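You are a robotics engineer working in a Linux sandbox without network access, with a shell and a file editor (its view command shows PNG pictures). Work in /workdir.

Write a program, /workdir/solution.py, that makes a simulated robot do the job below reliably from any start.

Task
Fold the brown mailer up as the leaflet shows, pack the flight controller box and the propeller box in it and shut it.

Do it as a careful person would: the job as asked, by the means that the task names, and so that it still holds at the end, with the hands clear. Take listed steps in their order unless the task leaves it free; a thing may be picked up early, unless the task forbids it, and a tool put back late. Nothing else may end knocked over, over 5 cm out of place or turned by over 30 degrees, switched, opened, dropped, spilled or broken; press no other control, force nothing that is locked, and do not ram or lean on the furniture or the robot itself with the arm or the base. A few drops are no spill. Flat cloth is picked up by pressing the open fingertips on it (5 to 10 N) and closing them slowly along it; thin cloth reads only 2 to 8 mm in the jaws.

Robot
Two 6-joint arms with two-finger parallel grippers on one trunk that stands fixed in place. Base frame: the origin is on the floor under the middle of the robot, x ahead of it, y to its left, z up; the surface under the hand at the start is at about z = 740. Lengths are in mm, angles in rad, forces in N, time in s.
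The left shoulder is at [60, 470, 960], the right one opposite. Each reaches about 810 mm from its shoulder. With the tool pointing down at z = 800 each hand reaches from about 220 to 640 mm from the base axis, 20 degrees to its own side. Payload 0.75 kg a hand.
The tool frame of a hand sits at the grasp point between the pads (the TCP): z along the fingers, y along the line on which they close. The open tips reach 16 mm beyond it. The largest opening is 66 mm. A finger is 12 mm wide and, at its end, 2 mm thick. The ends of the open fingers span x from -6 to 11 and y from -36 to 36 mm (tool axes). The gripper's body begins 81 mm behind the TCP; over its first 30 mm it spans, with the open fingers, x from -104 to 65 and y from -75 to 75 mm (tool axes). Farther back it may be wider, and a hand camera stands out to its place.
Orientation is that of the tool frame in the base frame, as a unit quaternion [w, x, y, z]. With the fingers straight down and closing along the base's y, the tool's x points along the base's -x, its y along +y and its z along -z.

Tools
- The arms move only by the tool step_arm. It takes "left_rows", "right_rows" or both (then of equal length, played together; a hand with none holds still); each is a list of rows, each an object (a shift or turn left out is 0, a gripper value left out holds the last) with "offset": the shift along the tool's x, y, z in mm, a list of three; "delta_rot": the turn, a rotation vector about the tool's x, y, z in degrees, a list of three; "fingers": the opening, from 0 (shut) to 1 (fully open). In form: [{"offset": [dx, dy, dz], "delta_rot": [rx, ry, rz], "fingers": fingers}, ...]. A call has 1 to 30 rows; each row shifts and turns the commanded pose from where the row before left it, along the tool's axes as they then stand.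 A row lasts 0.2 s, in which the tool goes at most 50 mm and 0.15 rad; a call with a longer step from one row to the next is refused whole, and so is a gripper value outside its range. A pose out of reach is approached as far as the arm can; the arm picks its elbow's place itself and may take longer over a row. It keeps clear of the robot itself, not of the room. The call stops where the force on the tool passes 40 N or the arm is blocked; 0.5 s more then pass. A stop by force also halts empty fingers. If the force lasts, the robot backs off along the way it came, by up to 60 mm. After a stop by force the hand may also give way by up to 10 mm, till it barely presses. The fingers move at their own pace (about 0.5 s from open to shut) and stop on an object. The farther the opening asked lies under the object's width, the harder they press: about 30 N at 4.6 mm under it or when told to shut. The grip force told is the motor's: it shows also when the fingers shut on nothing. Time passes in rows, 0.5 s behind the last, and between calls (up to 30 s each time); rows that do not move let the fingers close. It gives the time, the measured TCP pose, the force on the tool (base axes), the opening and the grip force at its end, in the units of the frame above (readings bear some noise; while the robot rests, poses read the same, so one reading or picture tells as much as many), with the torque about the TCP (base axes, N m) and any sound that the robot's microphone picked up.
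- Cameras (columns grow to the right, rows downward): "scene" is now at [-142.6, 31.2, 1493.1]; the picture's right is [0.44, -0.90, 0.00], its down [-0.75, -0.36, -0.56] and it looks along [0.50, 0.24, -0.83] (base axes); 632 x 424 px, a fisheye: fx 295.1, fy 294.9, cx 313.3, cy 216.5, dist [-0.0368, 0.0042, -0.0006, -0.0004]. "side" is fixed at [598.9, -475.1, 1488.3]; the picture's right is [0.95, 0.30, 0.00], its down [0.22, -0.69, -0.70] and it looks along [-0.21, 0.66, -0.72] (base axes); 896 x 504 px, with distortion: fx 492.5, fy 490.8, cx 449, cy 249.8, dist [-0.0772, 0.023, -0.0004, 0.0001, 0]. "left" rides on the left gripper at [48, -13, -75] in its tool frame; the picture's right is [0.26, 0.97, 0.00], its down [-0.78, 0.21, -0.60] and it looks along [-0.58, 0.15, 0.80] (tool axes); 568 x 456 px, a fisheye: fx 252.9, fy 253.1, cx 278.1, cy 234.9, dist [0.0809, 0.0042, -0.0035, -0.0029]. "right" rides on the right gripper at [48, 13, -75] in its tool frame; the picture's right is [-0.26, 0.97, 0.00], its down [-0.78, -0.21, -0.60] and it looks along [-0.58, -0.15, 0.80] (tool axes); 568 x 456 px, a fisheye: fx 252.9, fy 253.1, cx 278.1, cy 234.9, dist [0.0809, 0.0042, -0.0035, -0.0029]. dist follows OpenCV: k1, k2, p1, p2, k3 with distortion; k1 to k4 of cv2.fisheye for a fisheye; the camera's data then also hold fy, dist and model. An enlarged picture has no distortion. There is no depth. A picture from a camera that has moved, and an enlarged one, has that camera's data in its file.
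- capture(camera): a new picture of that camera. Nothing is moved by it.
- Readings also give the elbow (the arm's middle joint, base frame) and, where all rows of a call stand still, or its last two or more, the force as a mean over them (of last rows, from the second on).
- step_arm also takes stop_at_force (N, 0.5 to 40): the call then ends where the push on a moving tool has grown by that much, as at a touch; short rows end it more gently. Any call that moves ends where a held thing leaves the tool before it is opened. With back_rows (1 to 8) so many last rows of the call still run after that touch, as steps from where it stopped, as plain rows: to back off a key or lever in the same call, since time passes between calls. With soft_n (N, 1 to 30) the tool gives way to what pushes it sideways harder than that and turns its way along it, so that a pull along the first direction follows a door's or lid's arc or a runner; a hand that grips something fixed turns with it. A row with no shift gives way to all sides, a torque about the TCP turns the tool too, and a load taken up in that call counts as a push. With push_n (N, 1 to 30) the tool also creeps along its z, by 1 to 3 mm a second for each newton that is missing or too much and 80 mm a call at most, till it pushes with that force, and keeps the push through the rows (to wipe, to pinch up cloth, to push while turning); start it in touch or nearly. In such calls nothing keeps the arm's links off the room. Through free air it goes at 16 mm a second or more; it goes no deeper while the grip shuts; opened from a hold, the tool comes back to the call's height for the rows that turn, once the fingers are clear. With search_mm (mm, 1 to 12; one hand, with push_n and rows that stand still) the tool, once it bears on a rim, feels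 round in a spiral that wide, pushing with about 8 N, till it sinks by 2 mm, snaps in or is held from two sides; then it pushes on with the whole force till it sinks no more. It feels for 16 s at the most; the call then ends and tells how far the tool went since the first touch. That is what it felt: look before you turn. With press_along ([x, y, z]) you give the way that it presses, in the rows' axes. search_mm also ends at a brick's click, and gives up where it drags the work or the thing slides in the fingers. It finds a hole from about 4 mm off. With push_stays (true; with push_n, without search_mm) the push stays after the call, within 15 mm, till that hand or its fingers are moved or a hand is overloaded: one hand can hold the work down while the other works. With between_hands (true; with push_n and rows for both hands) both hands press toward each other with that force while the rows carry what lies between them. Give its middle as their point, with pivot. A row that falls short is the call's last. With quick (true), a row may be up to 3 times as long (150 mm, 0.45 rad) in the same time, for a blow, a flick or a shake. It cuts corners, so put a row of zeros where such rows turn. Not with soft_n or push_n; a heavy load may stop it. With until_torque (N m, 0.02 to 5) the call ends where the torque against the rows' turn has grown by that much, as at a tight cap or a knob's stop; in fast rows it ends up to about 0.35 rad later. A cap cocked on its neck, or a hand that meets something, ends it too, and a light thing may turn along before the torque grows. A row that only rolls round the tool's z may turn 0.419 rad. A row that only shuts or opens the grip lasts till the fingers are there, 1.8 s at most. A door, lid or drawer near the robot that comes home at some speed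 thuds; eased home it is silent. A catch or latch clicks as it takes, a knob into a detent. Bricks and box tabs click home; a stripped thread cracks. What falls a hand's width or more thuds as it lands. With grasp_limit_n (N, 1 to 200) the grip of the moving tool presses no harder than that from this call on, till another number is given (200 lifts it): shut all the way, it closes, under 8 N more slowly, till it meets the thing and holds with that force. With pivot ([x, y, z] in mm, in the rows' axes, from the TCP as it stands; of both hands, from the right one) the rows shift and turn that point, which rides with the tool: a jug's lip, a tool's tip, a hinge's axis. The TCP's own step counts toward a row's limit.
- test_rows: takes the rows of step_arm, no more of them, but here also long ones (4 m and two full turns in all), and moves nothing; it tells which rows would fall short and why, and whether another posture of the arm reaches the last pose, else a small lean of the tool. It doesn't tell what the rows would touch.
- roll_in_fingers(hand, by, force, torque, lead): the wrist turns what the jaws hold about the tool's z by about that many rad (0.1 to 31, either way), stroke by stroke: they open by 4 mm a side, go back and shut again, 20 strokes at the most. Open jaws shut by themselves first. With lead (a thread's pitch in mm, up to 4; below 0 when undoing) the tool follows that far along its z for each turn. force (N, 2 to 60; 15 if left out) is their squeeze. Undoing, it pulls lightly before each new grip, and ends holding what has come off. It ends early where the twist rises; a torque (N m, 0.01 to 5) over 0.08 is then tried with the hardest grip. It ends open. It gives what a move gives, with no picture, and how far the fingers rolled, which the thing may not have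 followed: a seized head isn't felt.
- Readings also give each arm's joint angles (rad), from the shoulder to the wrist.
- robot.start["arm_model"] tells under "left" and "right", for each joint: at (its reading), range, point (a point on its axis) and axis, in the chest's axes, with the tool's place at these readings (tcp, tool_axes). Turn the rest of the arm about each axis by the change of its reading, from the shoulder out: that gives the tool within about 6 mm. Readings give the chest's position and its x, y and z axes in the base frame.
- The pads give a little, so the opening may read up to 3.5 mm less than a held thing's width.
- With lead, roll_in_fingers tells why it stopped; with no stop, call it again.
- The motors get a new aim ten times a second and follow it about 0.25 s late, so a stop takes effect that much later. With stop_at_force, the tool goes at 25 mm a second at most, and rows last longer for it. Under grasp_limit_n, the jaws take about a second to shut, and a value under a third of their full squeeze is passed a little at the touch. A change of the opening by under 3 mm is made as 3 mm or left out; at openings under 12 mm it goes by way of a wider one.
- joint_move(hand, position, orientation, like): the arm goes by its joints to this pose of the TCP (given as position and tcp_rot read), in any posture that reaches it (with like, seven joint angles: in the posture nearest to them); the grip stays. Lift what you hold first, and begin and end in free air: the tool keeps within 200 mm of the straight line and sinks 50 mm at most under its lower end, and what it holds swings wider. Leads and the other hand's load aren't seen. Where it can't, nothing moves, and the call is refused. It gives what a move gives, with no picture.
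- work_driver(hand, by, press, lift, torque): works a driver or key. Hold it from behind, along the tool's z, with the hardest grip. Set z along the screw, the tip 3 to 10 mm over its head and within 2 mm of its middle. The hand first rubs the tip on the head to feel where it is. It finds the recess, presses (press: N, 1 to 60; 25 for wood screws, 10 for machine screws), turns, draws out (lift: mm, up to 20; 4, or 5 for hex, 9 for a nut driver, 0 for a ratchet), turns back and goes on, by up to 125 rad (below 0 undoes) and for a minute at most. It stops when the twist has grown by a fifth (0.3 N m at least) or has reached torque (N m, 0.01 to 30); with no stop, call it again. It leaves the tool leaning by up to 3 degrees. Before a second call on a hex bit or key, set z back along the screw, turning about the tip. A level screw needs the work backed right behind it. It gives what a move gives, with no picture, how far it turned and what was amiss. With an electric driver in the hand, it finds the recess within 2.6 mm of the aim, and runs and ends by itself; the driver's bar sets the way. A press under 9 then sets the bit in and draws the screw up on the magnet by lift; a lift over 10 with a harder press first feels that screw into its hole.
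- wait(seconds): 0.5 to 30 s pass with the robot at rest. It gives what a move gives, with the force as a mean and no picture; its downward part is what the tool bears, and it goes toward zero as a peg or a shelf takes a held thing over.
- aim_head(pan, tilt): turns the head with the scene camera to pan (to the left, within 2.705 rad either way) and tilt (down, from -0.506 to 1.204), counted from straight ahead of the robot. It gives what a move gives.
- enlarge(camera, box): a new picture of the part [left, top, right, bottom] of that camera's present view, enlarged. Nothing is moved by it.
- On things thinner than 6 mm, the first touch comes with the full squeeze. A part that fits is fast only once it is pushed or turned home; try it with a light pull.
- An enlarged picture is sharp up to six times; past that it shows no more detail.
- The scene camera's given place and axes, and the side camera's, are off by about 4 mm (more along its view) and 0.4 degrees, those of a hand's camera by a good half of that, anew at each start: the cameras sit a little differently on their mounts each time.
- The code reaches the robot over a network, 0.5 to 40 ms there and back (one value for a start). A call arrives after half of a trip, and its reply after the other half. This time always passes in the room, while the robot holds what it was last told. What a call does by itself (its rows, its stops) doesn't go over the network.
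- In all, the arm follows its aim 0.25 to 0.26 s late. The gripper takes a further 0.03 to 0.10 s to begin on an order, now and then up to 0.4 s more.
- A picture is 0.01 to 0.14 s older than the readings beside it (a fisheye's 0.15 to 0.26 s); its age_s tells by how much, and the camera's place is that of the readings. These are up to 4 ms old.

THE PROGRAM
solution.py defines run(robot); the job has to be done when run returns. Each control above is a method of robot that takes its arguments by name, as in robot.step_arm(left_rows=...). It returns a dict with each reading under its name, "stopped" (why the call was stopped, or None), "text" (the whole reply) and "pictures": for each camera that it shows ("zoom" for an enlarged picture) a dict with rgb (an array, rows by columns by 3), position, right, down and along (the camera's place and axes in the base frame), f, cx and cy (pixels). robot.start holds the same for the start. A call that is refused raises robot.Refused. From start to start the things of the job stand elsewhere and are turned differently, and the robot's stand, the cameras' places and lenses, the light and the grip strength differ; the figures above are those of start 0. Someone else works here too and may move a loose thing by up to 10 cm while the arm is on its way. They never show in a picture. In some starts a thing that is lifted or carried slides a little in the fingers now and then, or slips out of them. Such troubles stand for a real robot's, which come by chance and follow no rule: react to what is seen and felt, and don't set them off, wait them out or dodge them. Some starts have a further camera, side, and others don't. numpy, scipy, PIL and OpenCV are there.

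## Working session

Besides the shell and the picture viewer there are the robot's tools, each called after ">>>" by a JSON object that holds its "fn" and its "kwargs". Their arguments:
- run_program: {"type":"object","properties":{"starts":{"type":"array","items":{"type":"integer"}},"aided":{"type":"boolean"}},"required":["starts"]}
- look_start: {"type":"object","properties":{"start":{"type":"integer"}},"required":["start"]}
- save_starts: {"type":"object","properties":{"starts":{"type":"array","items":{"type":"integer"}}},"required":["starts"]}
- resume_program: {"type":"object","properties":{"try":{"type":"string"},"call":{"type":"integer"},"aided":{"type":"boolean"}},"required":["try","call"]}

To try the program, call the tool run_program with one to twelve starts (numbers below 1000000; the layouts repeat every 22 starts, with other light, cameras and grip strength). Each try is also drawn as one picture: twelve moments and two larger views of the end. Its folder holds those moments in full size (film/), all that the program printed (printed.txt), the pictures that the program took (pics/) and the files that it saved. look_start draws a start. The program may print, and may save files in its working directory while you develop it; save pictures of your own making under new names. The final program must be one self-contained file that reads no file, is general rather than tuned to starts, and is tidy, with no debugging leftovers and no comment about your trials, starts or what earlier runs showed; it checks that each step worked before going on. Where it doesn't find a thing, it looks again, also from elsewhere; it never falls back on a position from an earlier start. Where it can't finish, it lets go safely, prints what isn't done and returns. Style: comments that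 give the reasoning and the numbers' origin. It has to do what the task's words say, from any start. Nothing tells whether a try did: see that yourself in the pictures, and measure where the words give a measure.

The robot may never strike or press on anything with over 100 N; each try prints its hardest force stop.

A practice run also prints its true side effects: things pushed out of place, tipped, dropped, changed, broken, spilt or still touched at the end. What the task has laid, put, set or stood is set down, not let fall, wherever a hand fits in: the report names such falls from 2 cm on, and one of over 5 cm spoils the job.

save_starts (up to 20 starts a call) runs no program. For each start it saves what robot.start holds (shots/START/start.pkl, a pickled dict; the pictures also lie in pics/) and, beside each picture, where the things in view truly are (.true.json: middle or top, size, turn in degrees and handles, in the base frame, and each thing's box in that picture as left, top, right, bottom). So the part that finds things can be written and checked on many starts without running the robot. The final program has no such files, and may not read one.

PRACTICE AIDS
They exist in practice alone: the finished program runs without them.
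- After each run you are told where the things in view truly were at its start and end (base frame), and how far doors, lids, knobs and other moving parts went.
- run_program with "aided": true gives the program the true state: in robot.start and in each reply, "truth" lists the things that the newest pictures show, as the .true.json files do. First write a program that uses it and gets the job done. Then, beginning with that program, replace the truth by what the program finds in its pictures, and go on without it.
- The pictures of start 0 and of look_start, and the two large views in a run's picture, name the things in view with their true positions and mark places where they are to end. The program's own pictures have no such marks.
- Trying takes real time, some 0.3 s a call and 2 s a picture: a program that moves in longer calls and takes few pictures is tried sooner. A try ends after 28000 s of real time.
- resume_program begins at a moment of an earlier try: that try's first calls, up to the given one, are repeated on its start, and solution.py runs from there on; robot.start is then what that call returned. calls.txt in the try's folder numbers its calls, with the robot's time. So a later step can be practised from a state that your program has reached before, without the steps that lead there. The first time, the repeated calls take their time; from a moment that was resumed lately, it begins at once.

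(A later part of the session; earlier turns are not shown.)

```bash
cd /workdir; cat src/f_pack.py src/g_lid.py src/z_run.py
```

```text
GRIP_HEIGHT = 6.0                           # fingertips above a box's underside
LOW, HIGH = 38, 88                          # fingertips while a box passes over the table, and over the tray's wall
PACKING_LEAN = 14                           # toward the front, which keeps the hand's camera off the lid
# The hand as blocks (corner, opposite corner) in tool axes from the fingertips: rail, motor and two cameras.
BULK = np.array([[(-24, -76, -115), (14, 76, -90)], [(-42, -30, -230), (30, 30, -115)],
                 [(-118, -21, -156), (-40, 21, -112)], [(36, -27, -112), (65, 27, -85)]], float)
TRUNK_X = 200                               # the robot keeps a low hand at least this far ahead of its middle


class Packer(Folder):
    """Moves the two boxes: out of the blank's way at first, and into the tray later."""

    def __init__(self, hands, eyes):
        super().__init__(hands, eyes)
        # Parked (x, y, heading), a box is clear of the blank at HOME and of the hands that fold it. The
        # berths in the tray leave room for a finger between the boxes and for the wings beside them.
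        self.boxes = {self.right: Box("flight controller box", 68, 52, 2, (567, -125, 0), (28, 2)),
                      self.left: Box("propeller box", 92, 40, 1, (400, 505, 56), (33, 3))}

    def in_tray(self, place):
        return self.mailer.angles["left outer"] > 45 and np.all(np.abs(self.mailer.local(place)[:2]) < (SIDE_X, WALL_Y))

    def holds(self, arm):
        """The pads give, so the opening reads a little less than the box's width."""
        return abs(self.hands.gap(arm) - self.boxes[arm].size[1] + 1) < 3.5 and self.hands.grip(arm) > 4

    def glance(self, arm, place, reach):
        """Look for this hand's box near a place with the hand's own camera."""
        self.hands.wait(0.6)
        view = self.eyes.hand_view(arm)
        keep(view.picture["rgb"])
        return self.boxes[arm].find(view, place, (reach, reach))

    def seek(self, arm):
        """Find this hand's box: with the head camera on its half of the table, else with the hand's."""
        box, middle = self.boxes[arm], HOME.origin + vec(70, -220 * arm.side, 0)
        self.go_away(*self.arms)
        if box.find(self.eyes.head_view(middle, 340), middle, (220, 310)):
            return
        for place, below in (((170, -40, 190), (20, 0, 0)), ((250, 100, 150), (250, 130, 0)), ((380, 0, 150), (380, 20, 0))):
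            self.go(arm, [self.at(arm, place, (-60, PACKING_LEAN, 120), OPEN, frame=HOME)], free=True)
            if self.glance(arm, self.at(arm, below, (0, 0, 0), frame=HOME).place, 170):
                return self.go_away(arm)
        raise Trouble(f"the {box.name} is not seen")

    def room_for(self, arm, place, axes, gap):
        """Whether the hand can come straight down on this place without touching the card or the robot."""
        card = np.vstack([RIMS[name][0] @ rotation.T + shift for name, (rotation, shift) in self.mailer.panel_frames().items()])
        card = card[card[:, 2] > TABLE + 8]
        fingers = [[(-7 - d / 2.7, -gap / 2 - 3 - d / 2.4, -d), (6 + d / 3.7, gap / 2 + 3 + d / 2.4, 10 - d)] for d in range(10, 70, 10)]
        blocks = np.vstack([BULK + np.array([[-4], [4]]), fingers])
        for height in range(0, 120, 10):
            seen = ((card - place - height * Z) @ axes)[:, None]
            if arm.joints_for(place + height * Z, axes, 0.05) is None or np.any(np.all((seen > blocks[:, 0]) & (seen < blocks[:, 1]), axis=2)):
                return False
        return place[0] + np.minimum(BULK[:, 0] * axes[0], BULK[:, 1] * axes[0]).sum(axis=1).min() > TRUNK_X - 15

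    def pick(self, arm, leans):
        """Take the box by its long sides. The hand leans along it, so that the pads lie flat. Returns the lean."""
        box = self.boxes[arm]
        inside = self.in_tray(box.place)
        gap = box.size[1] + 12 if inside else OPEN

        def pose(height, gap=gap):
            return Pose(vec(*box.place[:2], TABLE + CARD * inside + height), attitude(end + 180, lean, end), gap)

        for _ in range(4):                  # until the box lies still under the hand
            ways = [(lean, end) for lean in leans for end in box.heading + vec(0, 180)
                    if self.room_for(arm, box.place + GRIP_HEIGHT * Z, attitude(end + 180, lean, end), gap)]
            if not ways:
                raise Snag(f"there is no room to grasp the {box.name}")
            lean, end = max(ways, key=lambda way: (way[0] == ways[0][0], cos(way[1] - box.parking[2])))
            place = box.place
            if inside:
                self.come(arm, (-90, PACKING_LEAN, 90), gap, (170, -15, 115))
            self.go(arm, [pose(115), pose(80)], free=True)
            if not self.glance(arm, place, 40):
                self.draw_back()
                self.seek(arm)
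            elif np.linalg.norm(box.place - place) < 12 and abs(sin(box.heading - end)) < 0.2:
                end += wrap(2 * (box.heading - end)) / 2
                break
        else:
            raise Snag(f"the {box.name} is not where it was seen")
        self.go(arm, [pose(80), pose(28)], 16, free=True)
        self.hands.move({arm: [pose(GRIP_HEIGHT)]}, 7)
        trace("pick", self.hands.where(arm)[0] - box.place, lean, end)
        if self.hands.where(arm)[0][2] > pose(GRIP_HEIGHT + 7).place[2]:
            raise Snag(f"a finger has come down on top of the {box.name}")
        self.hands.move({arm: [pose(GRIP_HEIGHT, 0)] * 6}, grasp_limit_n=20)
        self.carry(arm, [pose(HIGH if inside else LOW, 0)], 10)
        return lean

    def carry(self, arm, path, step):
        if self.holds(arm):
            self.hands.move({arm: path}, step, trim=[arm], again=0)
        trace("carry", self.hands.gap(arm), self.hands.grip(arm))
        if not self.holds(arm):
            raise Snag(f"the {self.boxes[arm].name} is not in the fingers")

    def set_down(self, arm, place, axes):
        """Lower the box until it bears on this place, let go of it and lift the hand."""
        gap = self.boxes[arm].size[1] + 8
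        self.carry(arm, [Pose(place + (GRIP_HEIGHT + 18) * Z, axes, 0)], 10)
        self.go(arm, [Pose(place + GRIP_HEIGHT * Z, axes, 0, -2 * Z)], 4)
        trace("down", self.hands.where(arm)[0] - place, self.hands.gap(arm))
        if self.hands.where(arm)[0][2] > place[2] + GRIP_HEIGHT + 12:
            raise Snag(f"the {self.boxes[arm].name} does not go down")
        self.hands.move({arm: [Pose(place + GRIP_HEIGHT * Z, axes, gap)] * 4}, grasp_limit_n=200)
        self.go(arm, [Pose(place + height * Z, axes, gap) for height in (30, 85)], 10, free=True)

    def take_to_parking(self, arm, lean):
        x, y, heading = self.boxes[arm].parking
        card = np.vstack(list(self.mailer.corners().values()))
        spots = [vec(x, y - arm.side * out, TABLE) for out in range(0, 30, 5)]
        place = next((spot for spot in spots if np.linalg.norm(card - spot, axis=1).min() > 50), spots[-1])
        axes = attitude(heading + 180, abs(lean), heading + 180 * (lean < 0))
        if self.tip(arm)[2] > LOW + 20:
            self.carry(arm, [self.at(arm, spot, self.stance_now(arm)) for spot in ((170, -10, HIGH), (235, 0, LOW))], 16)
        if self.mailer.angles["back"] > 20 and self.tip(arm)[0] < 230:      # round the standing lid's wing
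            self.carry(arm, [self.at(arm, (240, self.tip(arm)[1], LOW), self.stance_now(arm))], 16)
        self.carry(arm, [Pose(place + LOW * Z, axes, 0)], 20)
        self.set_down(arm, place, axes)

    def parked(self, arm):
        box = self.boxes[arm]
        return np.linalg.norm(box.place[:2] - box.parking[:2]) < 30 and abs(sin(box.heading - box.parking[2])) < 0.3

    def stowed(self, arm):
        """Whether the box lies in the tray where it is clear of the wing and the flap."""
        box, turned = self.boxes[arm], self.boxes[arm].heading - self.mailer.heading - 90
        x, y, _ = self.mailer.local(box.place) * vec(arm.side, 1, 1)
        return abs(x - box.berth[0]) < 12 and abs(sin(turned)) < 0.22 and -52 < y - box.size[0] / 2 < 59 - box.size[0]

    def take_to_tray(self, arm):
        box, stance = self.boxes[arm], (-90, PACKING_LEAN, 90)
        x, y = box.berth
        if self.tip(arm)[2] < LOW + 20:
            self.carry(arm, [self.at(arm, place, stance) for place in (
                (240, max(60, self.tip(arm)[1] - 80), LOW), (222, 30, LOW), (170, -10, LOW + 10), (155, -10, HIGH))], 20)
        self.carry(arm, [self.at(arm, place, stance) for place in ((x, -8, HIGH), (x, y, HIGH))], 20)
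        # The box may have slid along between the fingers, and the long one has only 7 mm to spare at each end.
        self.hands.wait(0.6)
        middle = self.hands.where(arm)[0] - GRIP_HEIGHT * Z
        share, place, _ = box.match(self.eyes.hand_view(arm), middle, vec(16, 16), 1, self.mailer.heading + vec(-90, 90))
        trace("in hand", share, self.mailer.axes.T @ (place - middle))
        y -= (place - middle) @ self.mailer.axes[:, 1] * (share > 0.5)
        berth = self.at(arm, (x, y, CARD), stance)
        self.carry(arm, [self.at(arm, (x, y, HIGH), stance)], 10)
        self.set_down(arm, berth.place, berth.axes)
        seen = self.glance(arm, berth.place, 30)
        trace("in tray", self.mailer.local(box.place), box.heading - self.mailer.heading)
        self.leave(arm, (x, -10, 95), (170, -15, 100))
        return seen and self.stowed(arm)

    def move_box(self, arm, into_tray=False):
        """Bring this hand's box to its parking place, or by way of that into the tray."""
        box, lean = self.boxes[arm], PACKING_LEAN
        for attempt in range(7):
            trace("--", box.name, into_tray, attempt)
            self.seek(arm)
            if self.parked(arm) and not into_tray:
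                return
            try:
                self.look()
                if into_tray:
                    self.align()
                straight = into_tray and (self.parked(arm) or self.in_tray(box.place) and attempt % 2)
                lean = self.pick(arm, (PACKING_LEAN,) if straight else (PACKING_LEAN, -14, 25, -25, 35))
                if not straight:
                    self.take_to_parking(arm, lean)
                elif self.take_to_tray(arm):
                    return
            except Snag as snag:
                print(f"moving the {box.name}: {snag}")
                trace("SNAG", snag)
                check("snag")
                self.put_back(arm, lean)
                self.draw_back()
        raise Trouble(f"the {box.name} could not be moved")

    def put_back(self, arm, lean):
        """A box that is still in the fingers after a snag is set down at its parking place."""
        for _ in range(3):
            if self.holds(arm):
                here, axes = self.hands.where(arm)
                try:
                    self.carry(arm, [Pose(vec(*here[:2], TABLE + (HIGH if self.tip(arm)[0] < 150 else LOW)), axes, 0)], 10)
                    self.take_to_parking(arm, lean)
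                except Snag as snag:
                    print(f"putting the {self.boxes[arm].name} back: {snag}")

    def make_room(self):
        """The flight controller box lies where the blank has to go, the other where the left hand has to."""
        self.move_box(self.right)
        self.look()
        self.align()
        for arm in self.arms:
            self.move_box(arm)

    def pack_both(self):
        for arm in self.boxes:
            self.move_box(arm, into_tray=True)


HINGE, LID = vec(0, WALL_Y, HEIGHT + CARD / 2), FLAP_Y - LID_Y      # the lid's crease on the tray, and its length
ALOFT = (235, 40, 200)                      # here a level hand can turn without sweeping the table
IN_TRAY, INTO_TRAY = (-84, 19, 92), ((170, -50, 100), (30, -50, 90), (30, -34, 66))


def slope(degrees):
    """The direction of a panel that is tipped forward from the upright by this angle."""
    return vec(0, -sin(degrees), cos(degrees))


class Closer(Packer):
    """Folds the lid's flap and wings and tucks them in."""

    def come_aloft(self, arm, path):
        """Raise the hand beside the mailer, turn it there and bring it in along the path."""
        self.go(arm, [self.at(arm, ALOFT, self.stance_now(arm), self.hands.gap(arm)),
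                      Pose(self.at(arm, ALOFT, (0, 0, 0)).place, path[0].axes, path[0].gap), *path], 28, free=True)

    @property
    def lid(self):
        """How far the lid is tipped forward from the upright."""
        return self.mailer.angles["lid"] + self.mailer.angles["back"] - 90

    def hold_tray(self, arm):
        """Press on the box on this side. The hand comes in along the front wall, clear of the folded flap."""
        x = self.boxes[arm].berth[0]
        self.come(arm, IN_TRAY, 0, *INTO_TRAY, (x, -8, 31))
        self.hold(arm, x, -8, IN_TRAY, newtons=15, level=CARD + 18)

    def free_tray(self, arm):
        self.leave(arm, self.tip(arm) + 2 * Z, self.tip(arm) + 10 * Z, *INTO_TRAY[::-1])

    def fold_flap(self, arm):
        """Pinch the flap from the side and twist it over. The hand points a little toward the lid, so that
        its body passes the wing, which is still flat."""
        lid, start = self.lid, self.mailer.angles["flap"]

        def pose(flap, gap=0, back=0):
            along = slope(lid + flap)
            z, y = -cos(20) * X - sin(20) * along, -slope(lid + flap + 90)
            place = HINGE + LID * slope(lid) + 42 * along + 55 * X - back * z
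            return self.at(arm, place, np.array([np.cross(y, z), y, z]).T, gap)

        self.come_aloft(arm, [pose(start, 44, back) for back in (150, 50)])
        self.go(arm, [pose(start, 44)], 12, free=True)
        self.hands.move({arm: [pose(start)] * 6}, grasp_limit_n=30)
        check("pinched")
        self.go(arm, [pose(flap) for flap in np.linspace(start, 135, 15)], 10)
        check("135")
        self.hands.wait(8)
        self.go(arm, [pose(flap) for flap in np.linspace(135, 70, 7)], 10)
        self.go(arm, [pose(70, 36)] * 4 + [pose(70, 36, back) for back in (50, 150)], 16, free=True)
        check("flap")

    def fold_wing(self, arm):
        """The front finger takes the wing round, and the other goes behind the lid, so that the two can
        squeeze the wing flat. The push makes the lid nod, so the finger goes in short steps and follows it."""
        wing, start = arm.name + " wing", self.lid
        slant = np.interp(start, (-30, 0), (-2, 15))    # the farther back the lid leans, the less reach is to spare

        def root(lid):
            return HINGE + 58 * slope(lid) + WING_X * X

        def pose(lid, angle, radius=None, gap=None, load=0):
            radius, ahead = radius or np.interp(angle, (35, 65, 95, 135), (45, 37, 38, 34)), slope(lid + 90)
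            along, inward = cos(angle) * X + sin(angle) * ahead, cos(angle) * ahead - sin(angle) * X
            axes = about(X, start) @ attitude(np.interp(angle, (20, 110), (slant, 0)), 68, 0)
            gap = max(30, radius * sin(angle) + np.interp(angle, (90, 130), (14, 6))) if gap is None else gap
            force = load * CREASE_MOMENT * 100 / radius * inward
            return self.at(arm, root(lid) + radius * along - 3 * inward, axes, gap, force, finger=1)

        angle = np.clip(self.mailer.angles[wing], 0, 80)
        self.come_aloft(arm, [pose(start, -8, 105), pose(start, -19, 70), pose(start, -25, 46)])
        self.go(arm, [pose(start, a) for a in np.linspace(-15, angle - 5, 4)], 10)
        for _ in range(12):
            self.go(arm, [pose(self.lid + np.interp(a, (35, 70), (2, -3)), a, load=1) for a in angle + vec(0, 10, 20)], 8)
            self.eyes.look({"lid": self.mailer.angles["lid"] + 2, wing: angle + 15}, within=16)
            finger = self.tip(arm, 1) - root(self.lid)
            angle = np.degrees(np.arctan2(finger @ slope(self.lid + 90), finger[0])) + 4
            trace("wing", self.lid, angle, np.linalg.norm(finger))
            if angle > 85:
                break
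        check("w90")
        lid = max(start, self.lid - 7)      # from here on the push turns against the lid, which comes back
        self.go(arm, [pose(np.interp(a, (100, 130), (self.lid, lid)), a, load=a < 120) for a in range(100, 141, 10)], 8)
        check("w140")
        self.hands.move({arm: [pose(lid, 155, gap=20)] + [pose(lid, 172, gap=0)] * 6}, 6, grasp_limit_n=12)
        self.hands.wait(2)
        way_out = [(150, 34), (150, 34), (130, 34), (110, 34), (90, 34), (70, 34), (35, 70), (20, 120)]
        self.go(arm, [pose(lid, *spot) for spot in way_out], 12, free=True)
        check("wing")

    def fold_lid_parts_on(self, arm):
        holder = self.hands.other(arm)
        self.hold_tray(holder)
        if self.mailer.angles["flap"] < 50:
            self.fold_flap(arm)
            self.eyes.look({"lid": -17, "flap": 65})
        if self.mailer.angles[arm.name + " wing"] < 86:
            self.fold_wing(arm)
        self.leave(arm)
        self.free_tray(holder)

    def fold_lid_parts(self):
        for arm in self.arms:
            wing = arm.name + " wing"
            self.persist(f"folding the flap and the {wing}", lambda: self.fold_lid_parts_on(arm),
                         {"lid": -15, "flap": 65, wing: 95}, lambda angles: angles["flap"] >= 50 and angles[wing] >= 86, tries=4)

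    def tuck(self):
        """The left hand straddles the crease between lid and flap, so that its opening sets the flap's angle,
        and carries the lid round until the flap is inside the front wall. The right hand presses it home."""
        arm, helper, start = self.left, self.right, self.lid

        def pose(lid, flap, wider=0, back=0, down=0, x=30):
            apex = lid + flap / 2 + 90
            axes = about(X, apex - 180) @ attitude(0, np.interp(lid, (-32, -10, 55), (68, 48, 3)), 0)
            place = HINGE + LID * slope(lid) + 33 * sin(flap / 2) * slope(apex) + x * X - back * axes[:, 2]
            return self.at(arm, place, axes, min(OPEN, 66 * cos(flap / 2) + CARD + wider), -down * slope(lid))

        def on_lid(lid, lift=0, push=0, x=55):
            place = HINGE + 75 * slope(lid) - (CARD / 2 + lift) * slope(lid + 90) + x * X
            return self.at(helper, place, (12, 50, 0), 0, push * slope(lid + 90))

        flap = self.mailer.angles["flap"]
        self.come(helper, (12, 50, 0), 0)
        if start < 62:
            self.come_aloft(arm, [pose(start, flap, 20, 35, x=x) for x in (100, 30)])
            self.go(arm, [pose(start, flap, 20)], 12, free=True)
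            check("over")
            self.go(arm, [pose(start, a) for a in np.linspace(flap, 115, 6)] + [pose(start, 115, down=2)], 5)
            self.go(arm, [pose(a, 115, down=np.interp(a, (10, 40), (3, 0))) for a in np.linspace(start, max(start, 45), 10)], 7)
            check("45")
            self.go(arm, [pose(a, 118) for a in np.linspace(max(start, 45), 72, 6)], 5)
            check("70")
        lid = max(start, 68)
        self.go(helper, [on_lid(lid, 45, x=120), on_lid(lid, 16)], 16, free=True)
        self.go(helper, [on_lid(max(start, 70), push=3)], 4)
        if start < 62:
            self.go(arm, [pose(72, 118, 12)] * 4 + [pose(72, 118, 12, back) for back in (20, 50, 130)], 10, free=True)
            self.leave(arm)
        check("opened")
        self.go(helper, [on_lid(80, push=4), on_lid(90, push=8)], 4)
        self.hands.wait(10)                 # the crease settles
        self.go(helper, [on_lid(90, lift) for lift in (0, 10, 60)], 8, free=True)
        self.leave(helper)
        self.hands.wait(5)                  # a lid that the flap does not hold would rise in this time

    def measure_lid(self):
        """From above, a lid that leans back seems up to 9 degrees more upright, and a shut one looks much like
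        one that stands ajar. So a hand's camera looks along the crease. Returns whether it saw the lid."""
        self.come(self.right, (0, 72, 0), OPEN, (235, 0, 100))
        self.hands.wait(0.6)
        view, angles = self.eyes.hand_view(self.right), self.mailer.angles
        keep(view.picture["rgb"])
        D.save("side", view)
        flap_slope, angles["flap"] = angles["lid"] + angles["flap"], 75     # that slope shows well from above
        seen, share = self.eyes.refine(self.mailer, view, {"lid": np.arange(-42, 91, 3), "flap": np.arange(54, 91, 3)})
        trace("side view", share, seen.angles["lid"], seen.angles["flap"], "head", angles["lid"], flap_slope)
        angles["lid"] = min(90, (seen.angles if share > 0.35 else angles)["lid"])
        angles["flap"] = np.clip(flap_slope - angles["lid"], 62, 80)
        return share > 0.35

    def shut(self):
        self.align()
        self.measure_lid()
        check("before", side=True)
        for _ in range(3):
            self.attempt("shutting the lid", self.tuck, {"lid": 90, "flap": 88})
            if self.measure_lid() and self.lid > 85:
                check("end", side=True)
                return
        raise Trouble("the lid does not stay shut")


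def run(robot):
    hands = Hands(robot)
    worker = Closer(hands, Eyes(hands))
    steps = {
        "find the mailer": worker.survey,
        "slide it into reach": worker.make_room,
        "raise the back and the front wall": worker.raise_walls,
        "fold the ears in": worker.fold_ears,
        "lock the side walls": worker.roll_sides,
        "pack the two boxes": worker.pack_both,
        "fold the flap and the wings": worker.fold_lid_parts,
        "shut the lid": worker.shut,
    }
    for done, step in enumerate(steps.values()):
        try:
            step()
        except Trouble as trouble:
            print(f"Stopped, because {trouble}. Not done: {'; '.join(list(steps)[done:])}.")
            break
    else:
        print("The mailer is folded, packed and shut.")
    try:
        worker.draw_back()
    except Snag as snag:
        print(f"The hands are not all the way back: {snag}")
```

```bash
cd /workdir; cat dev/v.sh; cat dev/t24.py; ls dev; sed -n 1,200p dev/h.py
```

```text
#!/bin/bash
# v.sh RUNDIR [from] [to]: compact log
sed -n "/${2:-.}/,/${3:-NEVER}/p" /workdir/runs/$1/log.txt | grep -v '^lag\|^carry\|^hold\|^box' | sed -E 's/ (L|R)(FE|BE|O)=(89|90)//g; s/ (L|R)(T=81|I=99)//g; s/front=(89|90) back=(89|90|91) //' | awk '/^look/{printf "%s", $0; next} /^      true/{sub(/^ +/," || "); printf "%s", $0; if ((getline)>0) {if ($0 ~ /^wing/) print " >> " $0; else if ($0 ~ /^look/) printf "\n%s", $0; else print "\n" $0}; next} {print}' | cut -c1-${4:-200}
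from ts import *
import sys
for hold in eval(sys.argv[1]):
    S.BACK=S.BACK._replace(holding=hold);print('==',hold)
    r,H,F=setup(pose=(372,84,-90),quiet=True);S.D=types.SimpleNamespace(stage=lambda n:0)
    for n in('lid','flap'): r.m.dof_armature[r.m.joint(n).dofadr[0]]=5e-5
    def report(tag):
        M=r.mailer();print(f'[{tag}] M({M.origin[0]:.0f},{M.origin[1]:.0f},{M.heading:.0f})',' '.join(f'{S.ab(n)}={M.angles[n]:.0f}' for n in('back','lid','flap','left wing','right wing')),
          '| hits',', '.join(f'{a}~{b.replace("c ","")} {v:.1f}' for (a,b),v in r.hits.items() if v>.02 and a[0]=='r'),'| NEAR',', '.join(f'{a}~{b.replace("c ","")} {v:.0f}' for (a,b),v in r.near.items()));r.hits={};r.near={}
    r.report=report;F.go_away(*F.arms)
    attempt(r,F.lift_back_wall,lambda:S.check('lifted'),F.eyes.look,lambda:F.fold_wall(S.BACK,57),lambda:S.check('done'),cols=4)
b.sh
body_lim.pkl
cal.pkl
cam.py
dry.py
e1.py
e2.py
e3.py
e4.py
feas.py
final.sh
flat.py
geo0.py
grip.py
h.py
id1.py
id2.py
id3.py
id4.py
id5.py
id6.py
id7.py
l.sh
lay.py
lays.py
lib.py
lib2.py
mk.sh
mont.py
ov.py
p1.py
p10.py
p11.py
p12.py
p13.py
p14.py
p15.py
p2.py
p20.py
p3.py
p4.py
p5.py
p6.py
p7.py
p8.py
p9.py
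plan.py
poses.txt
prim.py
q1.py
q2.py
q3.py
q4.py
q5.py
q6.py
q7.py
r.sh
rollstat.py
sim.py
sub.py
t0.py
t1.py
t10.py
t11.py
t12.py
t13.py
t14.py
t15.py
t16.py
t17.py
t18.py
t19.py
t2.py
t20.py
t21.py
t22.py
t23.py
t24.py
t25.py
t26.py
t27.py
t3.py
t4.py
t5.py
t6.py
t7.py
t8.py
t9.py
ts.py
v.sh
v1.py
v2.py
v3.py
vt.py
x1.py
x2.py

# ---- dev harness ----
import threading, os, pickle, time, traceback, builtins
np.set_printoptions(precision=1, suppress=True, linewidth=200)
def trace(*a):
    with open('log.txt','a') as f: builtins.print(*[round(float(x),2) if isinstance(x,(float,np.floating)) else x for x in a],file=f)
SHORT={'front wall':'front','back wall':'back','outer wall':'outer','wall top':'top','inner wall':'inner','lid wing':'wing','tuck flap':'flap','lid flap':'flap'}
def ab(n): return ''.join(w[0] for w in n.split()).upper() if ' ' in n else n
class Proxy:
    def __init__(s,r,n): s.r=r;s.n=n;s.start=r.start;s.Refused=r.Refused;s.things=[];s.t=0
    def __getattr__(s,name):
        f=getattr(s.r,name)
        def call(**k):
            s.n+=1;r=f(**k);t=r.get('truth');s.t=r.get('time_s',s.t)
            if t and r.get('pictures'): s.things=t['things'] if isinstance(t,dict) else t
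            if r.get('stopped'): trace('  STOP call',s.n,r['stopped'])
            if name=='step_arm' and any(w in r.get('text','') for w in('short','reach','meet','could not')): trace('  SHORT call',s.n,[l[:300] for l in r['text'].split('\n') if any(w in l for w in('short','reach','meet','could not'))])
            if 'click' in r.get('text','') or 'thud' in r.get('text',''): trace('  SOUND call',s.n,[l for l in r['text'].split('\n') if 'click' in l or 'thud' in l])
            return r
        return call
    def truth(s):
        ang={};M=None;other={}
        for x in s.things:
            n=x['name']
            if n=='brown mailer': M=x
            elif 'now' in x and n.startswith('brown'):
                n=n[13:]
                for a,b in SHORT.items(): n=n.replace(a,b)
                ang[n]=x['now']
            elif n.endswith(' box'): other[n]=x
        return M,ang,other
class Dev:
    def __init__(s,robot,watch,state=None):
        global check,D
        t=threading.Timer(watch,lambda:os._exit(3));t.daemon=True;t.start();D=s;s.k=0;s.t0=time.time()
        st=pickle.load(open(state,'rb')) if state else None
        s.r=Proxy(robot,st['n'] if st else 0);check=s.check;s.side='side' in robot.start.get('pictures',{}) or bool(st and st['side'])
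        s.H=Hands.__new__(Hands)
        if st:
            s.H.robot,s.H.reading,s.H.clicks=s.r,st['reading'],0
            for h in('left','right'):
                a=Arm.__new__(Arm);a.__dict__.update(st[h]);setattr(s.H,h,a)
            s.E=Eyes.__new__(Eyes);s.E.__dict__.update(st['eyes']);s.E.hands,s.E.robot=s.H,s.r;s.E.mailer=Mailer(*st['mailer']);s.E.wide=View(st['wide'])
            if 'shades' not in st['eyes']:
                s.E.wide.locate(s.E.setup);w,k=(im[95:190,60:250] for im in warmth_map(s.E.wide));s.E.shades=np.percentile(w[k],[25,93]);s.E.mailer.angles=dict.fromkeys(CREASES,0.)
        else:
            s.H=Hands(s.r);s.E=Eyes(s.H)
        if st: s.E.mailer.angles={c:a if abs(a)>2.5 or c in('lid',) and st['mailer'][3]['back']>5 else 0. for c,a in s.E.mailer.angles.items()}
        s.F=WORKER(s.H,s.E)
        if st:
            s.E.__dict__.setdefault('fixed',set());s.F.locked=[getattr(s.H,n) for n in st.get('locked',[])];s.F.short=st.get('short',0.)
    def save(s,tag,v):
        m=s.E.mailer;pickle.dump(dict(pic=v.picture,place=v.place,axes=v.axes,q=v.q,read_tool=v.read_tool,arm=v.arm and v.arm.name,setup=s.E.setup,shades=s.E.shades,est=(*m.origin[:2],m.heading,dict(m.angles)),fixed=s.E.fixed,truth=s.r.truth()),open(f'{tag}{s.r.n:04d}.pkl','wb'))
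    def stage(s,name):
        m=s.E.mailer
        pickle.dump(dict(n=s.r.n,reading=s.H.reading,left=s.H.left.__dict__,right=s.H.right.__dict__,side=s.side,locked=[a.name for a in s.F.locked],short=s.F.short,wide=s.E.wide.picture,mailer=(*m.origin[:2],m.heading,m.angles),
            eyes={k:v for k,v in s.E.__dict__.items() if k not in('hands','robot','mailer','wide')}),open(f'st_{name}.pkl','wb'))
        trace(f'== stage {name} call {s.r.n} t{s.r.t:.0f} real {time.time()-s.t0:.0f}')
    def check(s,tag,half=190,z=40,side=False):
        v=s.E.head_view(s.E.mailer.origin+s.E.mailer.axes@vec(0,20,z),half);M,ang,other=s.r.truth();ims=[v.picture['rgb']]
        if side and s.side:
            if not hasattr(s,'sv'): s.sv=s.r.capture(camera='side')['pictures']['side']
            w=View(s.sv);w.locate(np.zeros(30));p=s.E.mailer.origin+z*Z;c=w.project(p);k=half*s.sv['f']/np.linalg.norm(p-w.place)
            ims.append(s.r.enlarge(camera='side',box=[int(x) for x in np.r_[np.clip(c-k,0,[896,504]),np.clip(c+k,0,[896,504])]])['pictures']['zoom']['rgb'])
            M2,a2,o2=s.r.truth();M=M or M2;ang=a2|ang;other=o2|other
        for im in ims:
            im=cv2.resize(np.ascontiguousarray(im[...,::-1]),(420,420),interpolation=cv2.INTER_AREA);cv2.putText(im,tag,(4,16),0,.55,(0,255,255),1,cv2.LINE_AA);cv2.imwrite(f'chk{s.k:03d}.png',im);s.k+=1
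        pickle.dump(dict(pic=v.picture,setup=s.E.setup,shades=s.E.shades,fixed=s.E.fixed,est=(*s.E.mailer.origin[:2],s.E.mailer.heading,s.E.mailer.angles),M=M,ang=ang,other=other,tag=tag,reading={k:x for k,x in s.H.reading.items() if k!='truth'}),open(f'obs{s.r.n:04d}.pkl','wb'))
        s.ang=ang;s.M=M
        trace(f'[{tag}]',M and f"M{M['centre']} y{M['yaw']} t{M['tilt']}",' '.join(f'{ab(n)}={ang[n]:.0f}' for n in CREASES if abs(ang.get(n,0))>1.5 and not(n[-3:] in('ear','ter','top','ner') and abs(ang[n]-(81 if n[-1]=='p' else 99 if n[-3:]=='ner' else 90))<1.6)),s.tips())
    def told(s):
        M,ang,other=s.r.truth()
        return f"\n      true M{M['centre'][:2]} {M['yaw']} "+' '.join(f'{ab(n)}={ang[n]:.0f}' for n in CREASES if abs(ang.get(n,0))>2.5) if M else ''
    def tips(s):
        out=''
        for a in s.F.arms:
            p=s.F.tip(a);want=s.E.mailer.local(a.true_pose(a.q)[0])*vec(a.side,1,1)
            if p[0]<300: out+=f" | {a.name[0]} {p.round(0)} e{(p-want).round(0)} F{(s.E.mailer.axes.T@np.array(s.H.reading[a.name+'_contact_force'])*vec(a.side,1,1)).round(0)} g{s.H.gap(a):.0f}"
        return out.replace('.','').replace('  ',' ')
    def do(s,*steps):
        try:
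            for f in steps:
                (getattr(s.F,f) if isinstance(f,str) else f)();s.stage(f if isinstance(f,str) else f.__name__)
        except Exception:
            trace(traceback.format_exc(limit=-4));s.check('ERR')

def probe(arm,*poses):
    rows=[];p0,r0=arm.command
    for P in poses:
        q=arm.joints_for(P.place,P.axes)
        if q is None: return 'no IK'
        p,r=arm.chain(q)[:2];rows.append({'offset':(r0.T@(p-TIP*r[:,2]-p0+TIP*r0[:,2])).tolist(),'delta_rot':np.degrees(rotvec_of(r0.T@r)).tolist()});p0,r0=p,r
    return D.r.r.test_rows(**{arm.name+'_rows':rows})['text']

def angle(name):
    v=D.E.head_view(D.E.mailer.origin+D.E.mailer.axes@(PANELS[name].pivot*1.3+vec(0,PANELS[name].outline[:,1].mean(),0)),60);return D.r.truth()[1].get(name)

def keep(rgb):
    cv2.imwrite(f'chk{D.k:03d}.png',cv2.resize(np.ascontiguousarray(rgb[...,::-1]),(420,420),interpolation=cv2.INTER_AREA));D.k+=1
```

```bash
cd /workdir; ls runs/054_start10; grep -n -B12 -A4 "SNAG" runs/054_start10/printed.txt | cut -c1-260 | head -80
```

```text
calls.txt
chk000.png
chk001.png
chk002.png
chk003.png
chk004.png
chk005.png
chk006.png
chk007.png
chk008.png
chk009.png
chk010.png
chk011.png
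chk012.png
chk013.png
chk014.png
chk015.png
chk016.png
chk017.png
chk018.png
chk019.png
chk020.png
chk021.png
chk022.png
chk023.png
chk024.png
chk025.png
chk026.png
chk027.png
chk028.png
chk029.png
chk030.png
chk031.png
chk032.png
chk033.png
chk034.png
chk035.png
chk036.png
chk037.png
chk038.png
chk039.png
chk040.png
chk041.png
chk042.png
chk043.png
chk044.png
chk045.png
chk046.png
chk047.png
chk048.png
chk049.png
chk050.png
film
film.png
log.txt
obs0097.pkl
obs0099.pkl
obs0122.pkl
obs0124.pkl
obs0127.pkl
obs0168.pkl
obs0177.pkl
obs0179.pkl
obs0181.pkl
obs0209.pkl
obs0211.pkl
obs0213.pkl
obs0241.pkl
obs0243.pkl
obs0246.pkl
obs0283.pkl
obs0317.pkl
obs0321.pkl
obs0323.pkl
obs0327.pkl
obs0330.pkl
obs0349.pkl
obs0353.pkl
obs0355.pkl
obs0359.pkl
obs0362.pkl
obs0429.pkl
obs0431.pkl
obs0435.pkl
obs0449.pkl
obs0451.pkl
obs0455.pkl
obs0478.pkl
obs0480.pkl
obs0484.pkl
obs0493.pkl
obs0498.pkl
obs0501.pkl
obs0503.pkl
obs0508.pkl
obs0519.pkl
pics
printed.txt
side0490.pkl
side0517.pkl
solution.py
st_back.pkl
st_fold_ears.pkl
st_fold_lid_parts.pkl
st_lift.pkl
st_make_room.pkl
st_pack_both.pkl
st_raise_walls.pkl
st_roll_left.pkl
st_roll_right.pkl
st_roll_sides.pkl
st_shut.pkl
st_survey.pkl
```

```bash
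cd /workdir; dev/v.sh 054_start10 'stage back' 'stage raise_walls' 260; echo; dev/v.sh 054_start42 'stage back' 'stage raise_walls' 260; echo;  for s in 6 11 17 23 41 33; do grep -E '^\[(110|158)\]' runs/054_start$s/log.txt | tail -2 | cut -c1-220; done
```

```text
== stage back call 132 t264 real 377
-- raising the front wall
align [-11.  -10.1   0. ] -0.1
look 0.61 [375.9  83.2] -89.8 back=89 lid=-27  || true M[372.0, 81.0] -90.0 
align [-3.9  0.8  0. ] -0.2
edge 0.36 [ 2.  -0.9  0.2]
look 0.57 [375.2  83.2] -89.76 back=89 lid=-28 LFE=3  || true M[372.0, 81.0] -90.0 back=88 lid=-27 LFE=4 RBE=-34
edge 0.75 [-2.3 -2.4 -0.1]
look 0.6 [375.5  82.6] -89.5 back=89 lid=-28 LFE=20  || true M[371.0, 81.0] -90.0 back=88 lid=-27 LFE=20 RBE=-34
[75] M[371.0, 80.0, 741.0] y-89.0 t0 front=79 back=88 lid=-27 LFE=22 LBE=-26 RBE=-34  | l [ 82 -41 65] e[ 5 -0 -7] F[ 2 -5 -7] g66 | r [38 -1 3] e[ 1 -0 0] F[-0 3 19] g56
[behind] M[371.0, 79.0, 741.0] y-89.0 t0 front=20 back=87 lid=-27 LFE=22 LBE=-26 RBE=-34  | l [ 52 -105  38] e[-1 0 1] F[ 1 -2 2] g66 | r [41 33 3] e[ 0 -0 -0] F[-7 5 18] g55
[110] M[372.0, 80.0, 743.0] y-90.0 t1 front=113 back=86 lid=-27 LFE=14 LBE=-26 LO=-4 LT=3 RBE=-34  | l [ 66 -18 67] e[1 1 0] F[ 5 -9 8] g54 | r [41 34 4] e[0 0 1] F[-2 3 20] g56
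  STOP call 180 stopped in row 6 (right hand): the force on the tool passed its limit at 40 N (the readings are from after the stop); the commanded pose is now the measured one
SNAG stopped in row 6 (right hand): the force on the tool passed its limit at 40 N (the readings are from after the stop); the commanded pose is now the measured one
[snag] M[377.0, 81.0, 741.0] y-93.0 t0 front=134 back=85 lid=-27 LBE=-26 RBE=-34  | l [ 61 -15 36] e[0 0 0] F[-3 1 -0] g31 | r [42 35 3] e[0 0 0] F[-1 1 2] g56
look 0.59 [398.9  84.8] -103.36 front=68 back=84 lid=-27  || true M[395.0, 84.0] -103.0 
-- raising the front wall
align [-26.9  -0.8   0. ] 13.36
look 0.59 [375.9  89.9] -90.17 front=68 back=81 lid=-27  || true M[372.0, 88.0] -90.0 
align [-3.9 -5.9  0. ] 0.17
[behind] M[373.0, 89.0, 741.0] y-90.0 t0 front=69 back=81 lid=-27 LFE=2 LBE=-26 RBE=-34  | l [ 61 -59 65] e[0 0 0] F[ 1 -1 2] g66 | r [40 32 3] e[ 0 0 -0] F[-5 4 20] g56
[110] M[373.0, 89.0, 741.0] y-90.0 t0 front=116 back=81 lid=-27 LFE=2 LBE=-26 LW=-3 RBE=-34  | l [ 67 -13 68] e[2 5 1] F[ 1 -4 3] g54 | r [40 33 3] e[ 0 0 -0] F[-4 2 18] g56
  STOP call 212 stopped in row 6 (right hand): the force on the tool passed its limit at 40 N (the readings are from after the stop); the commanded pose is now the measured one
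SNAG stopped in row 6 (right hand): the force on the tool passed its limit at 40 N (the readings are from after the stop); the commanded pose is now the measured one
[snag] M[375.0, 89.0, 741.0] y-92.0 t0 front=138 back=81 lid=-27 LFE=-11 LBE=-26 RFE=-9 RBE=-34  | l [ 58 -17 34] e[0 0 0] F[-1 1 2] g30 | r [40 33 3] e[0 0 0] F[-1 -1 3] g56
look 0.64 [395.8  93.3] -102.01 front=73 back=81 lid=-27 LFE=-3  || true M[392.0, 92.0] -102.0 LFE=-3
-- raising the front wall
align [-23.8  -9.3   0. ] 12.01
look 0.65 [376.1  88.3] -90.86 front=73 back=81 lid=-27 LFE=-3  || true M[372.0, 87.0] -91.0 LFE=-3
align [-4.1 -4.3  0. ] 0.86
[behind] M[372.0, 87.0, 741.0] y-91.0 t0 front=74 back=80 lid=-27 LFE=-3 LBE=-26 RBE=-34  | l [ 60 -59 63] e[0 0 0] F[ 2 -2 3] g66 | r [39 31 3] e[ 0 0 -0] F[-1 2 20] g55
[110] M[372.0, 87.0, 741.0] y-91.0 t0 front=117 back=80 lid=-27 LFE=-3 LBE=-26 LW=-3 RBE=-34  | l [ 69 -12 68] e[5 7 2] F[ 1 -5 3] g54 | r [39 31 3] e[ 0 0 -0] F[-2 0 21] g55
[158] M[375.0, 87.0, 741.0] y-93.0 t0 front=151 back=81 lid=-27 LFE=-39 LBE=-26 RFE=-43 RBE=-34  | l [ 55 -12 28] e[-10 -17 -2] F[ 1 -12 19] g29 | r [40 31 3] e[ 0 1 -0] F[ 0 1 19] g56
look 0.62 [378.8  88.5] -92.68 front=89 back=82 lid=-28 LFE=-15 RFE=-23  || true M[375.0, 87.0] -93.0 LFE=-15 RFE=-22 RBE=-34
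== stage raise_walls call 251 t516 real 718

== stage back call 209 t440 real 640
-- raising the front wall
align [-7.8 -4.6  0. ] 1.13
look 0.66 [376.6  87.2] -91.37 back=90 lid=-32  || true M[376.0, 85.0] -92.0 
align [-4.6 -3.2  0. ] 1.37
edge 0.21 [-0.6 -1.7  0. ]
look 0.73 [375.3  87.1] -91.1 back=91 lid=-34 LFE=13  || true M[376.0, 85.0] -92.0 back=89 lid=-31 LFE=16 RBE=-42
[75] M[377.0, 84.0, 741.0] y-92.0 t0 front=76 back=89 lid=-31 LFE=18 LBE=-34 RBE=-42  | l [ 82 -41 66] e[ 5 -0 -5] F[ 2 -5 -6] g66 | r [39 -1 3] e[ 1 0 -0] F[-2 2 21] g56
[behind] M[377.0, 83.0, 741.0] y-92.0 t0 front=24 back=88 lid=-31 LFE=21 LBE=-34 RBE=-42  | l [ 51 -103  40] e[-1 -0 -0] F[ 2 -1 1] g66 | r [39 33 3] e[ 0 -0 -0] F[-5 3 18] g56
[110] M[378.0, 83.0, 742.0] y-93.0 t1 front=108 back=88 lid=-31 LFE=12 LBE=-34 LO=-2 LT=2 RBE=-42  | l [ 64 -18 68] e[-1 1 2] F[ 2 -8 6] g54 | r [39 33 3] e[0 0 0] F[-7 4 19] g56
  STOP call 250 stopped in row 6 (right hand): the force on the tool passed its limit at 40 N (the readings are from after the stop); the commanded pose is now the measured one
SNAG stopped in row 6 (right hand): the force on the tool passed its limit at 40 N (the readings are from after the stop); the commanded pose is now the measured one
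[snag] M[383.0, 83.0, 741.0] y-95.0 t0 front=140 back=86 lid=-31 LFE=-14 LBE=-34 RFE=-12 RBE=-42  | l [61 -9 33] e[0 0 0] F[ 1 -1 3] g30 | r [40 35 3] e[0 0 0] F[-7 2 3] g56
look 0.55 [397.7  86. ] -104.12 front=69 back=87 lid=-32 LFE=-6  || true M[398.0, 85.0] -104.0 
-- raising the front wall
align [-25.7  -2.    0. ] 14.12
look 0.56 [386.6  91.1] -95.03 front=69 back=85 lid=-30 LFE=-4  || true M[387.0, 89.0] -95.0 
align [-14.6  -7.1   0. ] 5.03
look 0.58 [380.7  85.8] -93.22 front=69 back=85 lid=-30  || true M[380.0, 84.0] -94.0 
align [-8.7 -1.8  0. ] 3.22
look 0.53 [378.   86.3] -92.0 front=69 back=85 lid=-30  || true M[378.0, 84.0] -92.0 
align [-6.  -2.3  0. ] 2.0
[behind] M[379.0, 85.0, 741.0] y-92.0 t0 front=71 back=85 lid=-31 LFE=-2 LBE=-34 RBE=-42  | l [ 63 -59 65] e[0 0 0] F[ 2 -2 2] g66 | r [40 33 3] e[ 0 -0 -0] F[-5 3 19] g55
[110] M[379.0, 85.0, 741.0] y-92.0 t0 front=114 back=85 lid=-31 LFE=-2 LBE=-34 RBE=-42  | l [ 67 -14 67] e[3 4 1] F[ 1 -3 4] g54 | r [40 33 3] e[ 0 -0 -0] F[-5 3 18] g55
[158] M[381.0, 85.0, 741.0] y-93.0 t0 front=150 back=84 lid=-30 LFE=-40 LBE=-34 RFE=-43 RBE=-42  | l [ 53 -15 27] e[-12 -19 -3] F[ 1 -11 19] g30 | r [41 33 3] e[ 1 1 -0] F[-4 2 18] g56
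look 0.57 [380.4  86.2] -92.72 front=88 back=85 lid=-30 LFE=-21 RFE=-23  || true M[381.0, 84.0] -93.0 LFE=-18 RFE=-22 RBE=-42
== stage raise_walls call 314 t651 real 939

[110] M[375.0, 74.0, 743.0] y-91.0 t1 front=111 back=85 lid=-33 LFE=12 LBE=-27 LO=-3 LT=2 RBE=-42  | l [ 64 -17 67] e[-0 2 0] F[ 5 -8 7] g54 | r [38 33 4] e[0 1 1] F[ 1 1 20] g55
[158] M[378.0, 75.0, 741.0] y-93.0 t0 front=150 back=85 lid=-33 LFE=-39 LBE=-28 RFE=-40 RBE=-42  | l [ 54 -10 28] e[-10 -15 -2] F[-2 -7 17] g30 | r [39 34 3] e[ 1 2 -0] F[-4 5 19] g56
[110] M[379.0, 80.0, 742.0] y-90.0 t1 front=109 back=88 lid=-30 LFE=11 LBE=-32 LO=-2 LT=2 RBE=-42  | l [ 65 -17 68] e[1 1 1] F[ 3 -6 8] g54 | r [39 33 2] e[-0 0 0] F[-3 3 19] g56
[158] M[384.0, 81.0, 741.0] y-93.0 t0 front=149 back=88 lid=-30 LFE=-36 LBE=-32 RFE=-38 RBE=-42  | l [62 -7 27] e[ -3 -11 -3] F[ 2 -9 17] g30 | r [40 35 1] e[ 1 2 -1] F[-1 3 19] g56
[110] M[377.0, 89.0, 742.0] y-91.0 t0 front=106 back=88 lid=-31 LFE=13 LBE=-31 LO=-2 LW=3 RBE=-42  | l [ 62 -20 67] e[-2 -1 0] F[ 2 -8 7] g54 | r [37 34 4] e[-0 0 0] F[-4 2 21] g56
[158] M[380.0, 89.0, 741.0] y-93.0 t0 front=149 back=88 lid=-31 LFE=-38 LBE=-31 RFE=-38 RBE=-42  | l [56 -9 28] e[ -9 -14 -2] F[-1 -6 16] g29 | r [38 35 4] e[0 1 0] F[-4 4 21] g56
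[110] M[376.0, 89.0, 742.0] y-91.0 t0 front=102 back=86 lid=-28 LFE=13 LBE=-30 RBE=-38  | l [ 64 -18 68] e[-0 1 2] F[ 3 -7 6] g54 | r [42 35 3] e[1 1 0] F[ 0 2 17] g55
[158] M[379.0, 88.0, 741.0] y-93.0 t0 front=150 back=86 lid=-28 LFE=-37 LBE=-30 RFE=-41 RBE=-38  | l [66 -4 27] e[ 1 -8 -3] F[ 6 -9 21] g29 | r [44 36 3] e[ 3 2 -0] F[-2 2 19] g55
[110] M[364.0, 84.0, 742.0] y-91.0 t0 front=105 back=89 lid=-30 LFE=13 LBE=-34 RBE=-43  | l [ 63 -20 67] e[-2 -1 1] F[ 3 -8 6] g54 | r [39 35 2] e[ 0 1 -0] F[ 2 0 21] g56
[158] M[367.0, 85.0, 741.0] y-93.0 t0 front=150 back=88 lid=-30 LFE=-38 LBE=-34 RFE=-40 RBE=-43  | l [56 -9 28] e[ -8 -14 -2] F[-0 -8 17] g30 | r [39 36 2] e[ 0 3 -0] F[-1 1 19] g56
[110] M[379.0, 80.0, 742.0] y-90.0 t1 front=110 back=88 lid=-31 LFE=11 LBE=-32 LO=-2 LT=2 RBE=-41  | l [ 65 -15 69] e[0 3 3] F[ 3 -6 5] g54 | r [40 32 1] e[-0 0 0] F[ 1 1 22] g56
[158] M[385.0, 81.0, 741.0] y-93.0 t0 front=150 back=87 lid=-31 LFE=-35 LBE=-32 RFE=-40 RBE=-41  | l [66 -1 29] e[ 2 -6 -1] F[ 9 -12 24] g30 | r [42 34 1] e[ 2 2 -0] F[-1 2 20] g56
```

```bash
cd /workdir; for s in 36 42; do grep -n -B14 -A6 "not in the fingers" runs/054_start$s/log.txt | cut -c1-230; echo; done; cat dev/ts.py
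```

```text
46-lag [-3.  -5.2  0. ] [-12.1  -4.3   0. ]
47-lag [-3.5 -2.8  0. ] [-9.4 -2.2  0. ]
48-lag [-0.2  1.4  0. ] [-6.4  2.   0. ]
49-lag [-0.2  1.8  0. ] [-4.8  2.3  0. ]
50-look 0.83 [378.9  81. ] -88.42  
51-      true M[378.0, 82.0] -88.0 
52-align [-6.9  3.   0. ] -1.58
53--- propeller box False 0
54-box prop 0.85 [369. 506. 740.] 343
55-look 0.8 [378.9  81.1] -88.43  
56-      true M[378.0, 82.0] -88.0 
57-box prop 0.96 [369. 505. 740.] 344
58-pick [ 0.  -0.5  4.4] 14 344.0
59-carry 0.7 0.1
60:SNAG the propeller box is not in the fingers
61-[snag] M[378.0, 82.0, 742.0] y-88.0 t0  
62--- propeller box False 1
63-box prop 0.85 [431. 503. 740.] 341
64-look 0.8 [378.8  81.2] -88.44  
65-      true M[378.0, 82.0] -88.0 
66-box prop 0.96 [431. 502. 740.] 342

45-align [-6.  -4.5  0. ] 5.12
46-lag [-16.6  -2.8   0. ] [ 3.8 -1.1  0. ]
47-lag [-5.   0.3  0. ] [0.  0.7 0. ]
48-lag [1.1 0.9 0. ] [-1.6  0.7  0. ]
49-look 0.81 [378.4  84.4] -92.5  
50-      true M[380.0, 83.0] -93.0 
51-align [-6.4 -0.4  0. ] 2.5
52--- propeller box False 0
53-box prop 0.82 [352. 466. 740.] 235
54-look 0.8 [378.4  84.4] -92.47  
55-      true M[380.0, 83.0] -93.0 
56-box prop 0.95 [353. 466. 740.] 234
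57-pick [-0.5  0.5  5.8] 14 414.0
58-carry 0.0 0.2
59:SNAG the propeller box is not in the fingers
60-[snag] M[380.0, 83.0, 742.0] y-93.0 t0  
61--- propeller box False 1
62-box prop 0.82 [270. 471. 740.] 240
63-look 0.8 [378.4  84.3] -92.48  
64-      true M[380.0, 83.0] -93.0 
65-box prop 0.96 [271. 470. 740.] 239

"""helpers for stand-in runs"""
import types,time,sys,glob;sys.path.insert(0,'/workdir/dev')
import numpy as np;np.set_printoptions(precision=1,suppress=True)
S=types.ModuleType('S')
for fn in sorted(glob.glob('/workdir/src/[a-y]_*.py')): exec(compile(open(fn).read(),fn,'exec'),S.__dict__)
from sim import Sim
S.ab=lambda n:''.join(w[0] for w in n.split()).upper() if ' ' in n else n
class Eyes:
    def __init__(s,r): s.r=r;s.look()
    def look(s,*a,**k): s.mailer=s.r.mailer();return s.mailer
    hand_view=head_view=lambda *a:None
    look_at_blank=look
    def fix(s,a): pass
def setup(views=((-60,35),),quiet=False,**kw):
    r=Sim(S,**kw);H=S.Hands(r);F=[c for c in S.__dict__.values() if isinstance(c,type) and issubclass(c,S.Worker)][-1](H,Eyes(r))
    def check(tag):
        r.report(tag)
        for v in views: r.view=v;r.snap(tag)
    S.check=check;S.trace=(lambda *a:None) if quiet else (lambda *a:print('   ',*a))
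    return r,H,F
def attempt(r,*steps,cols=4):
    t=time.time()
    try:
        for s in steps: s()
    except Exception as e:
        import traceback;traceback.print_exc(limit=-3);S.check('ERR')
    r.save(cols=cols);print('real',round(time.time()-t,1),'calls',r.ncall)
```

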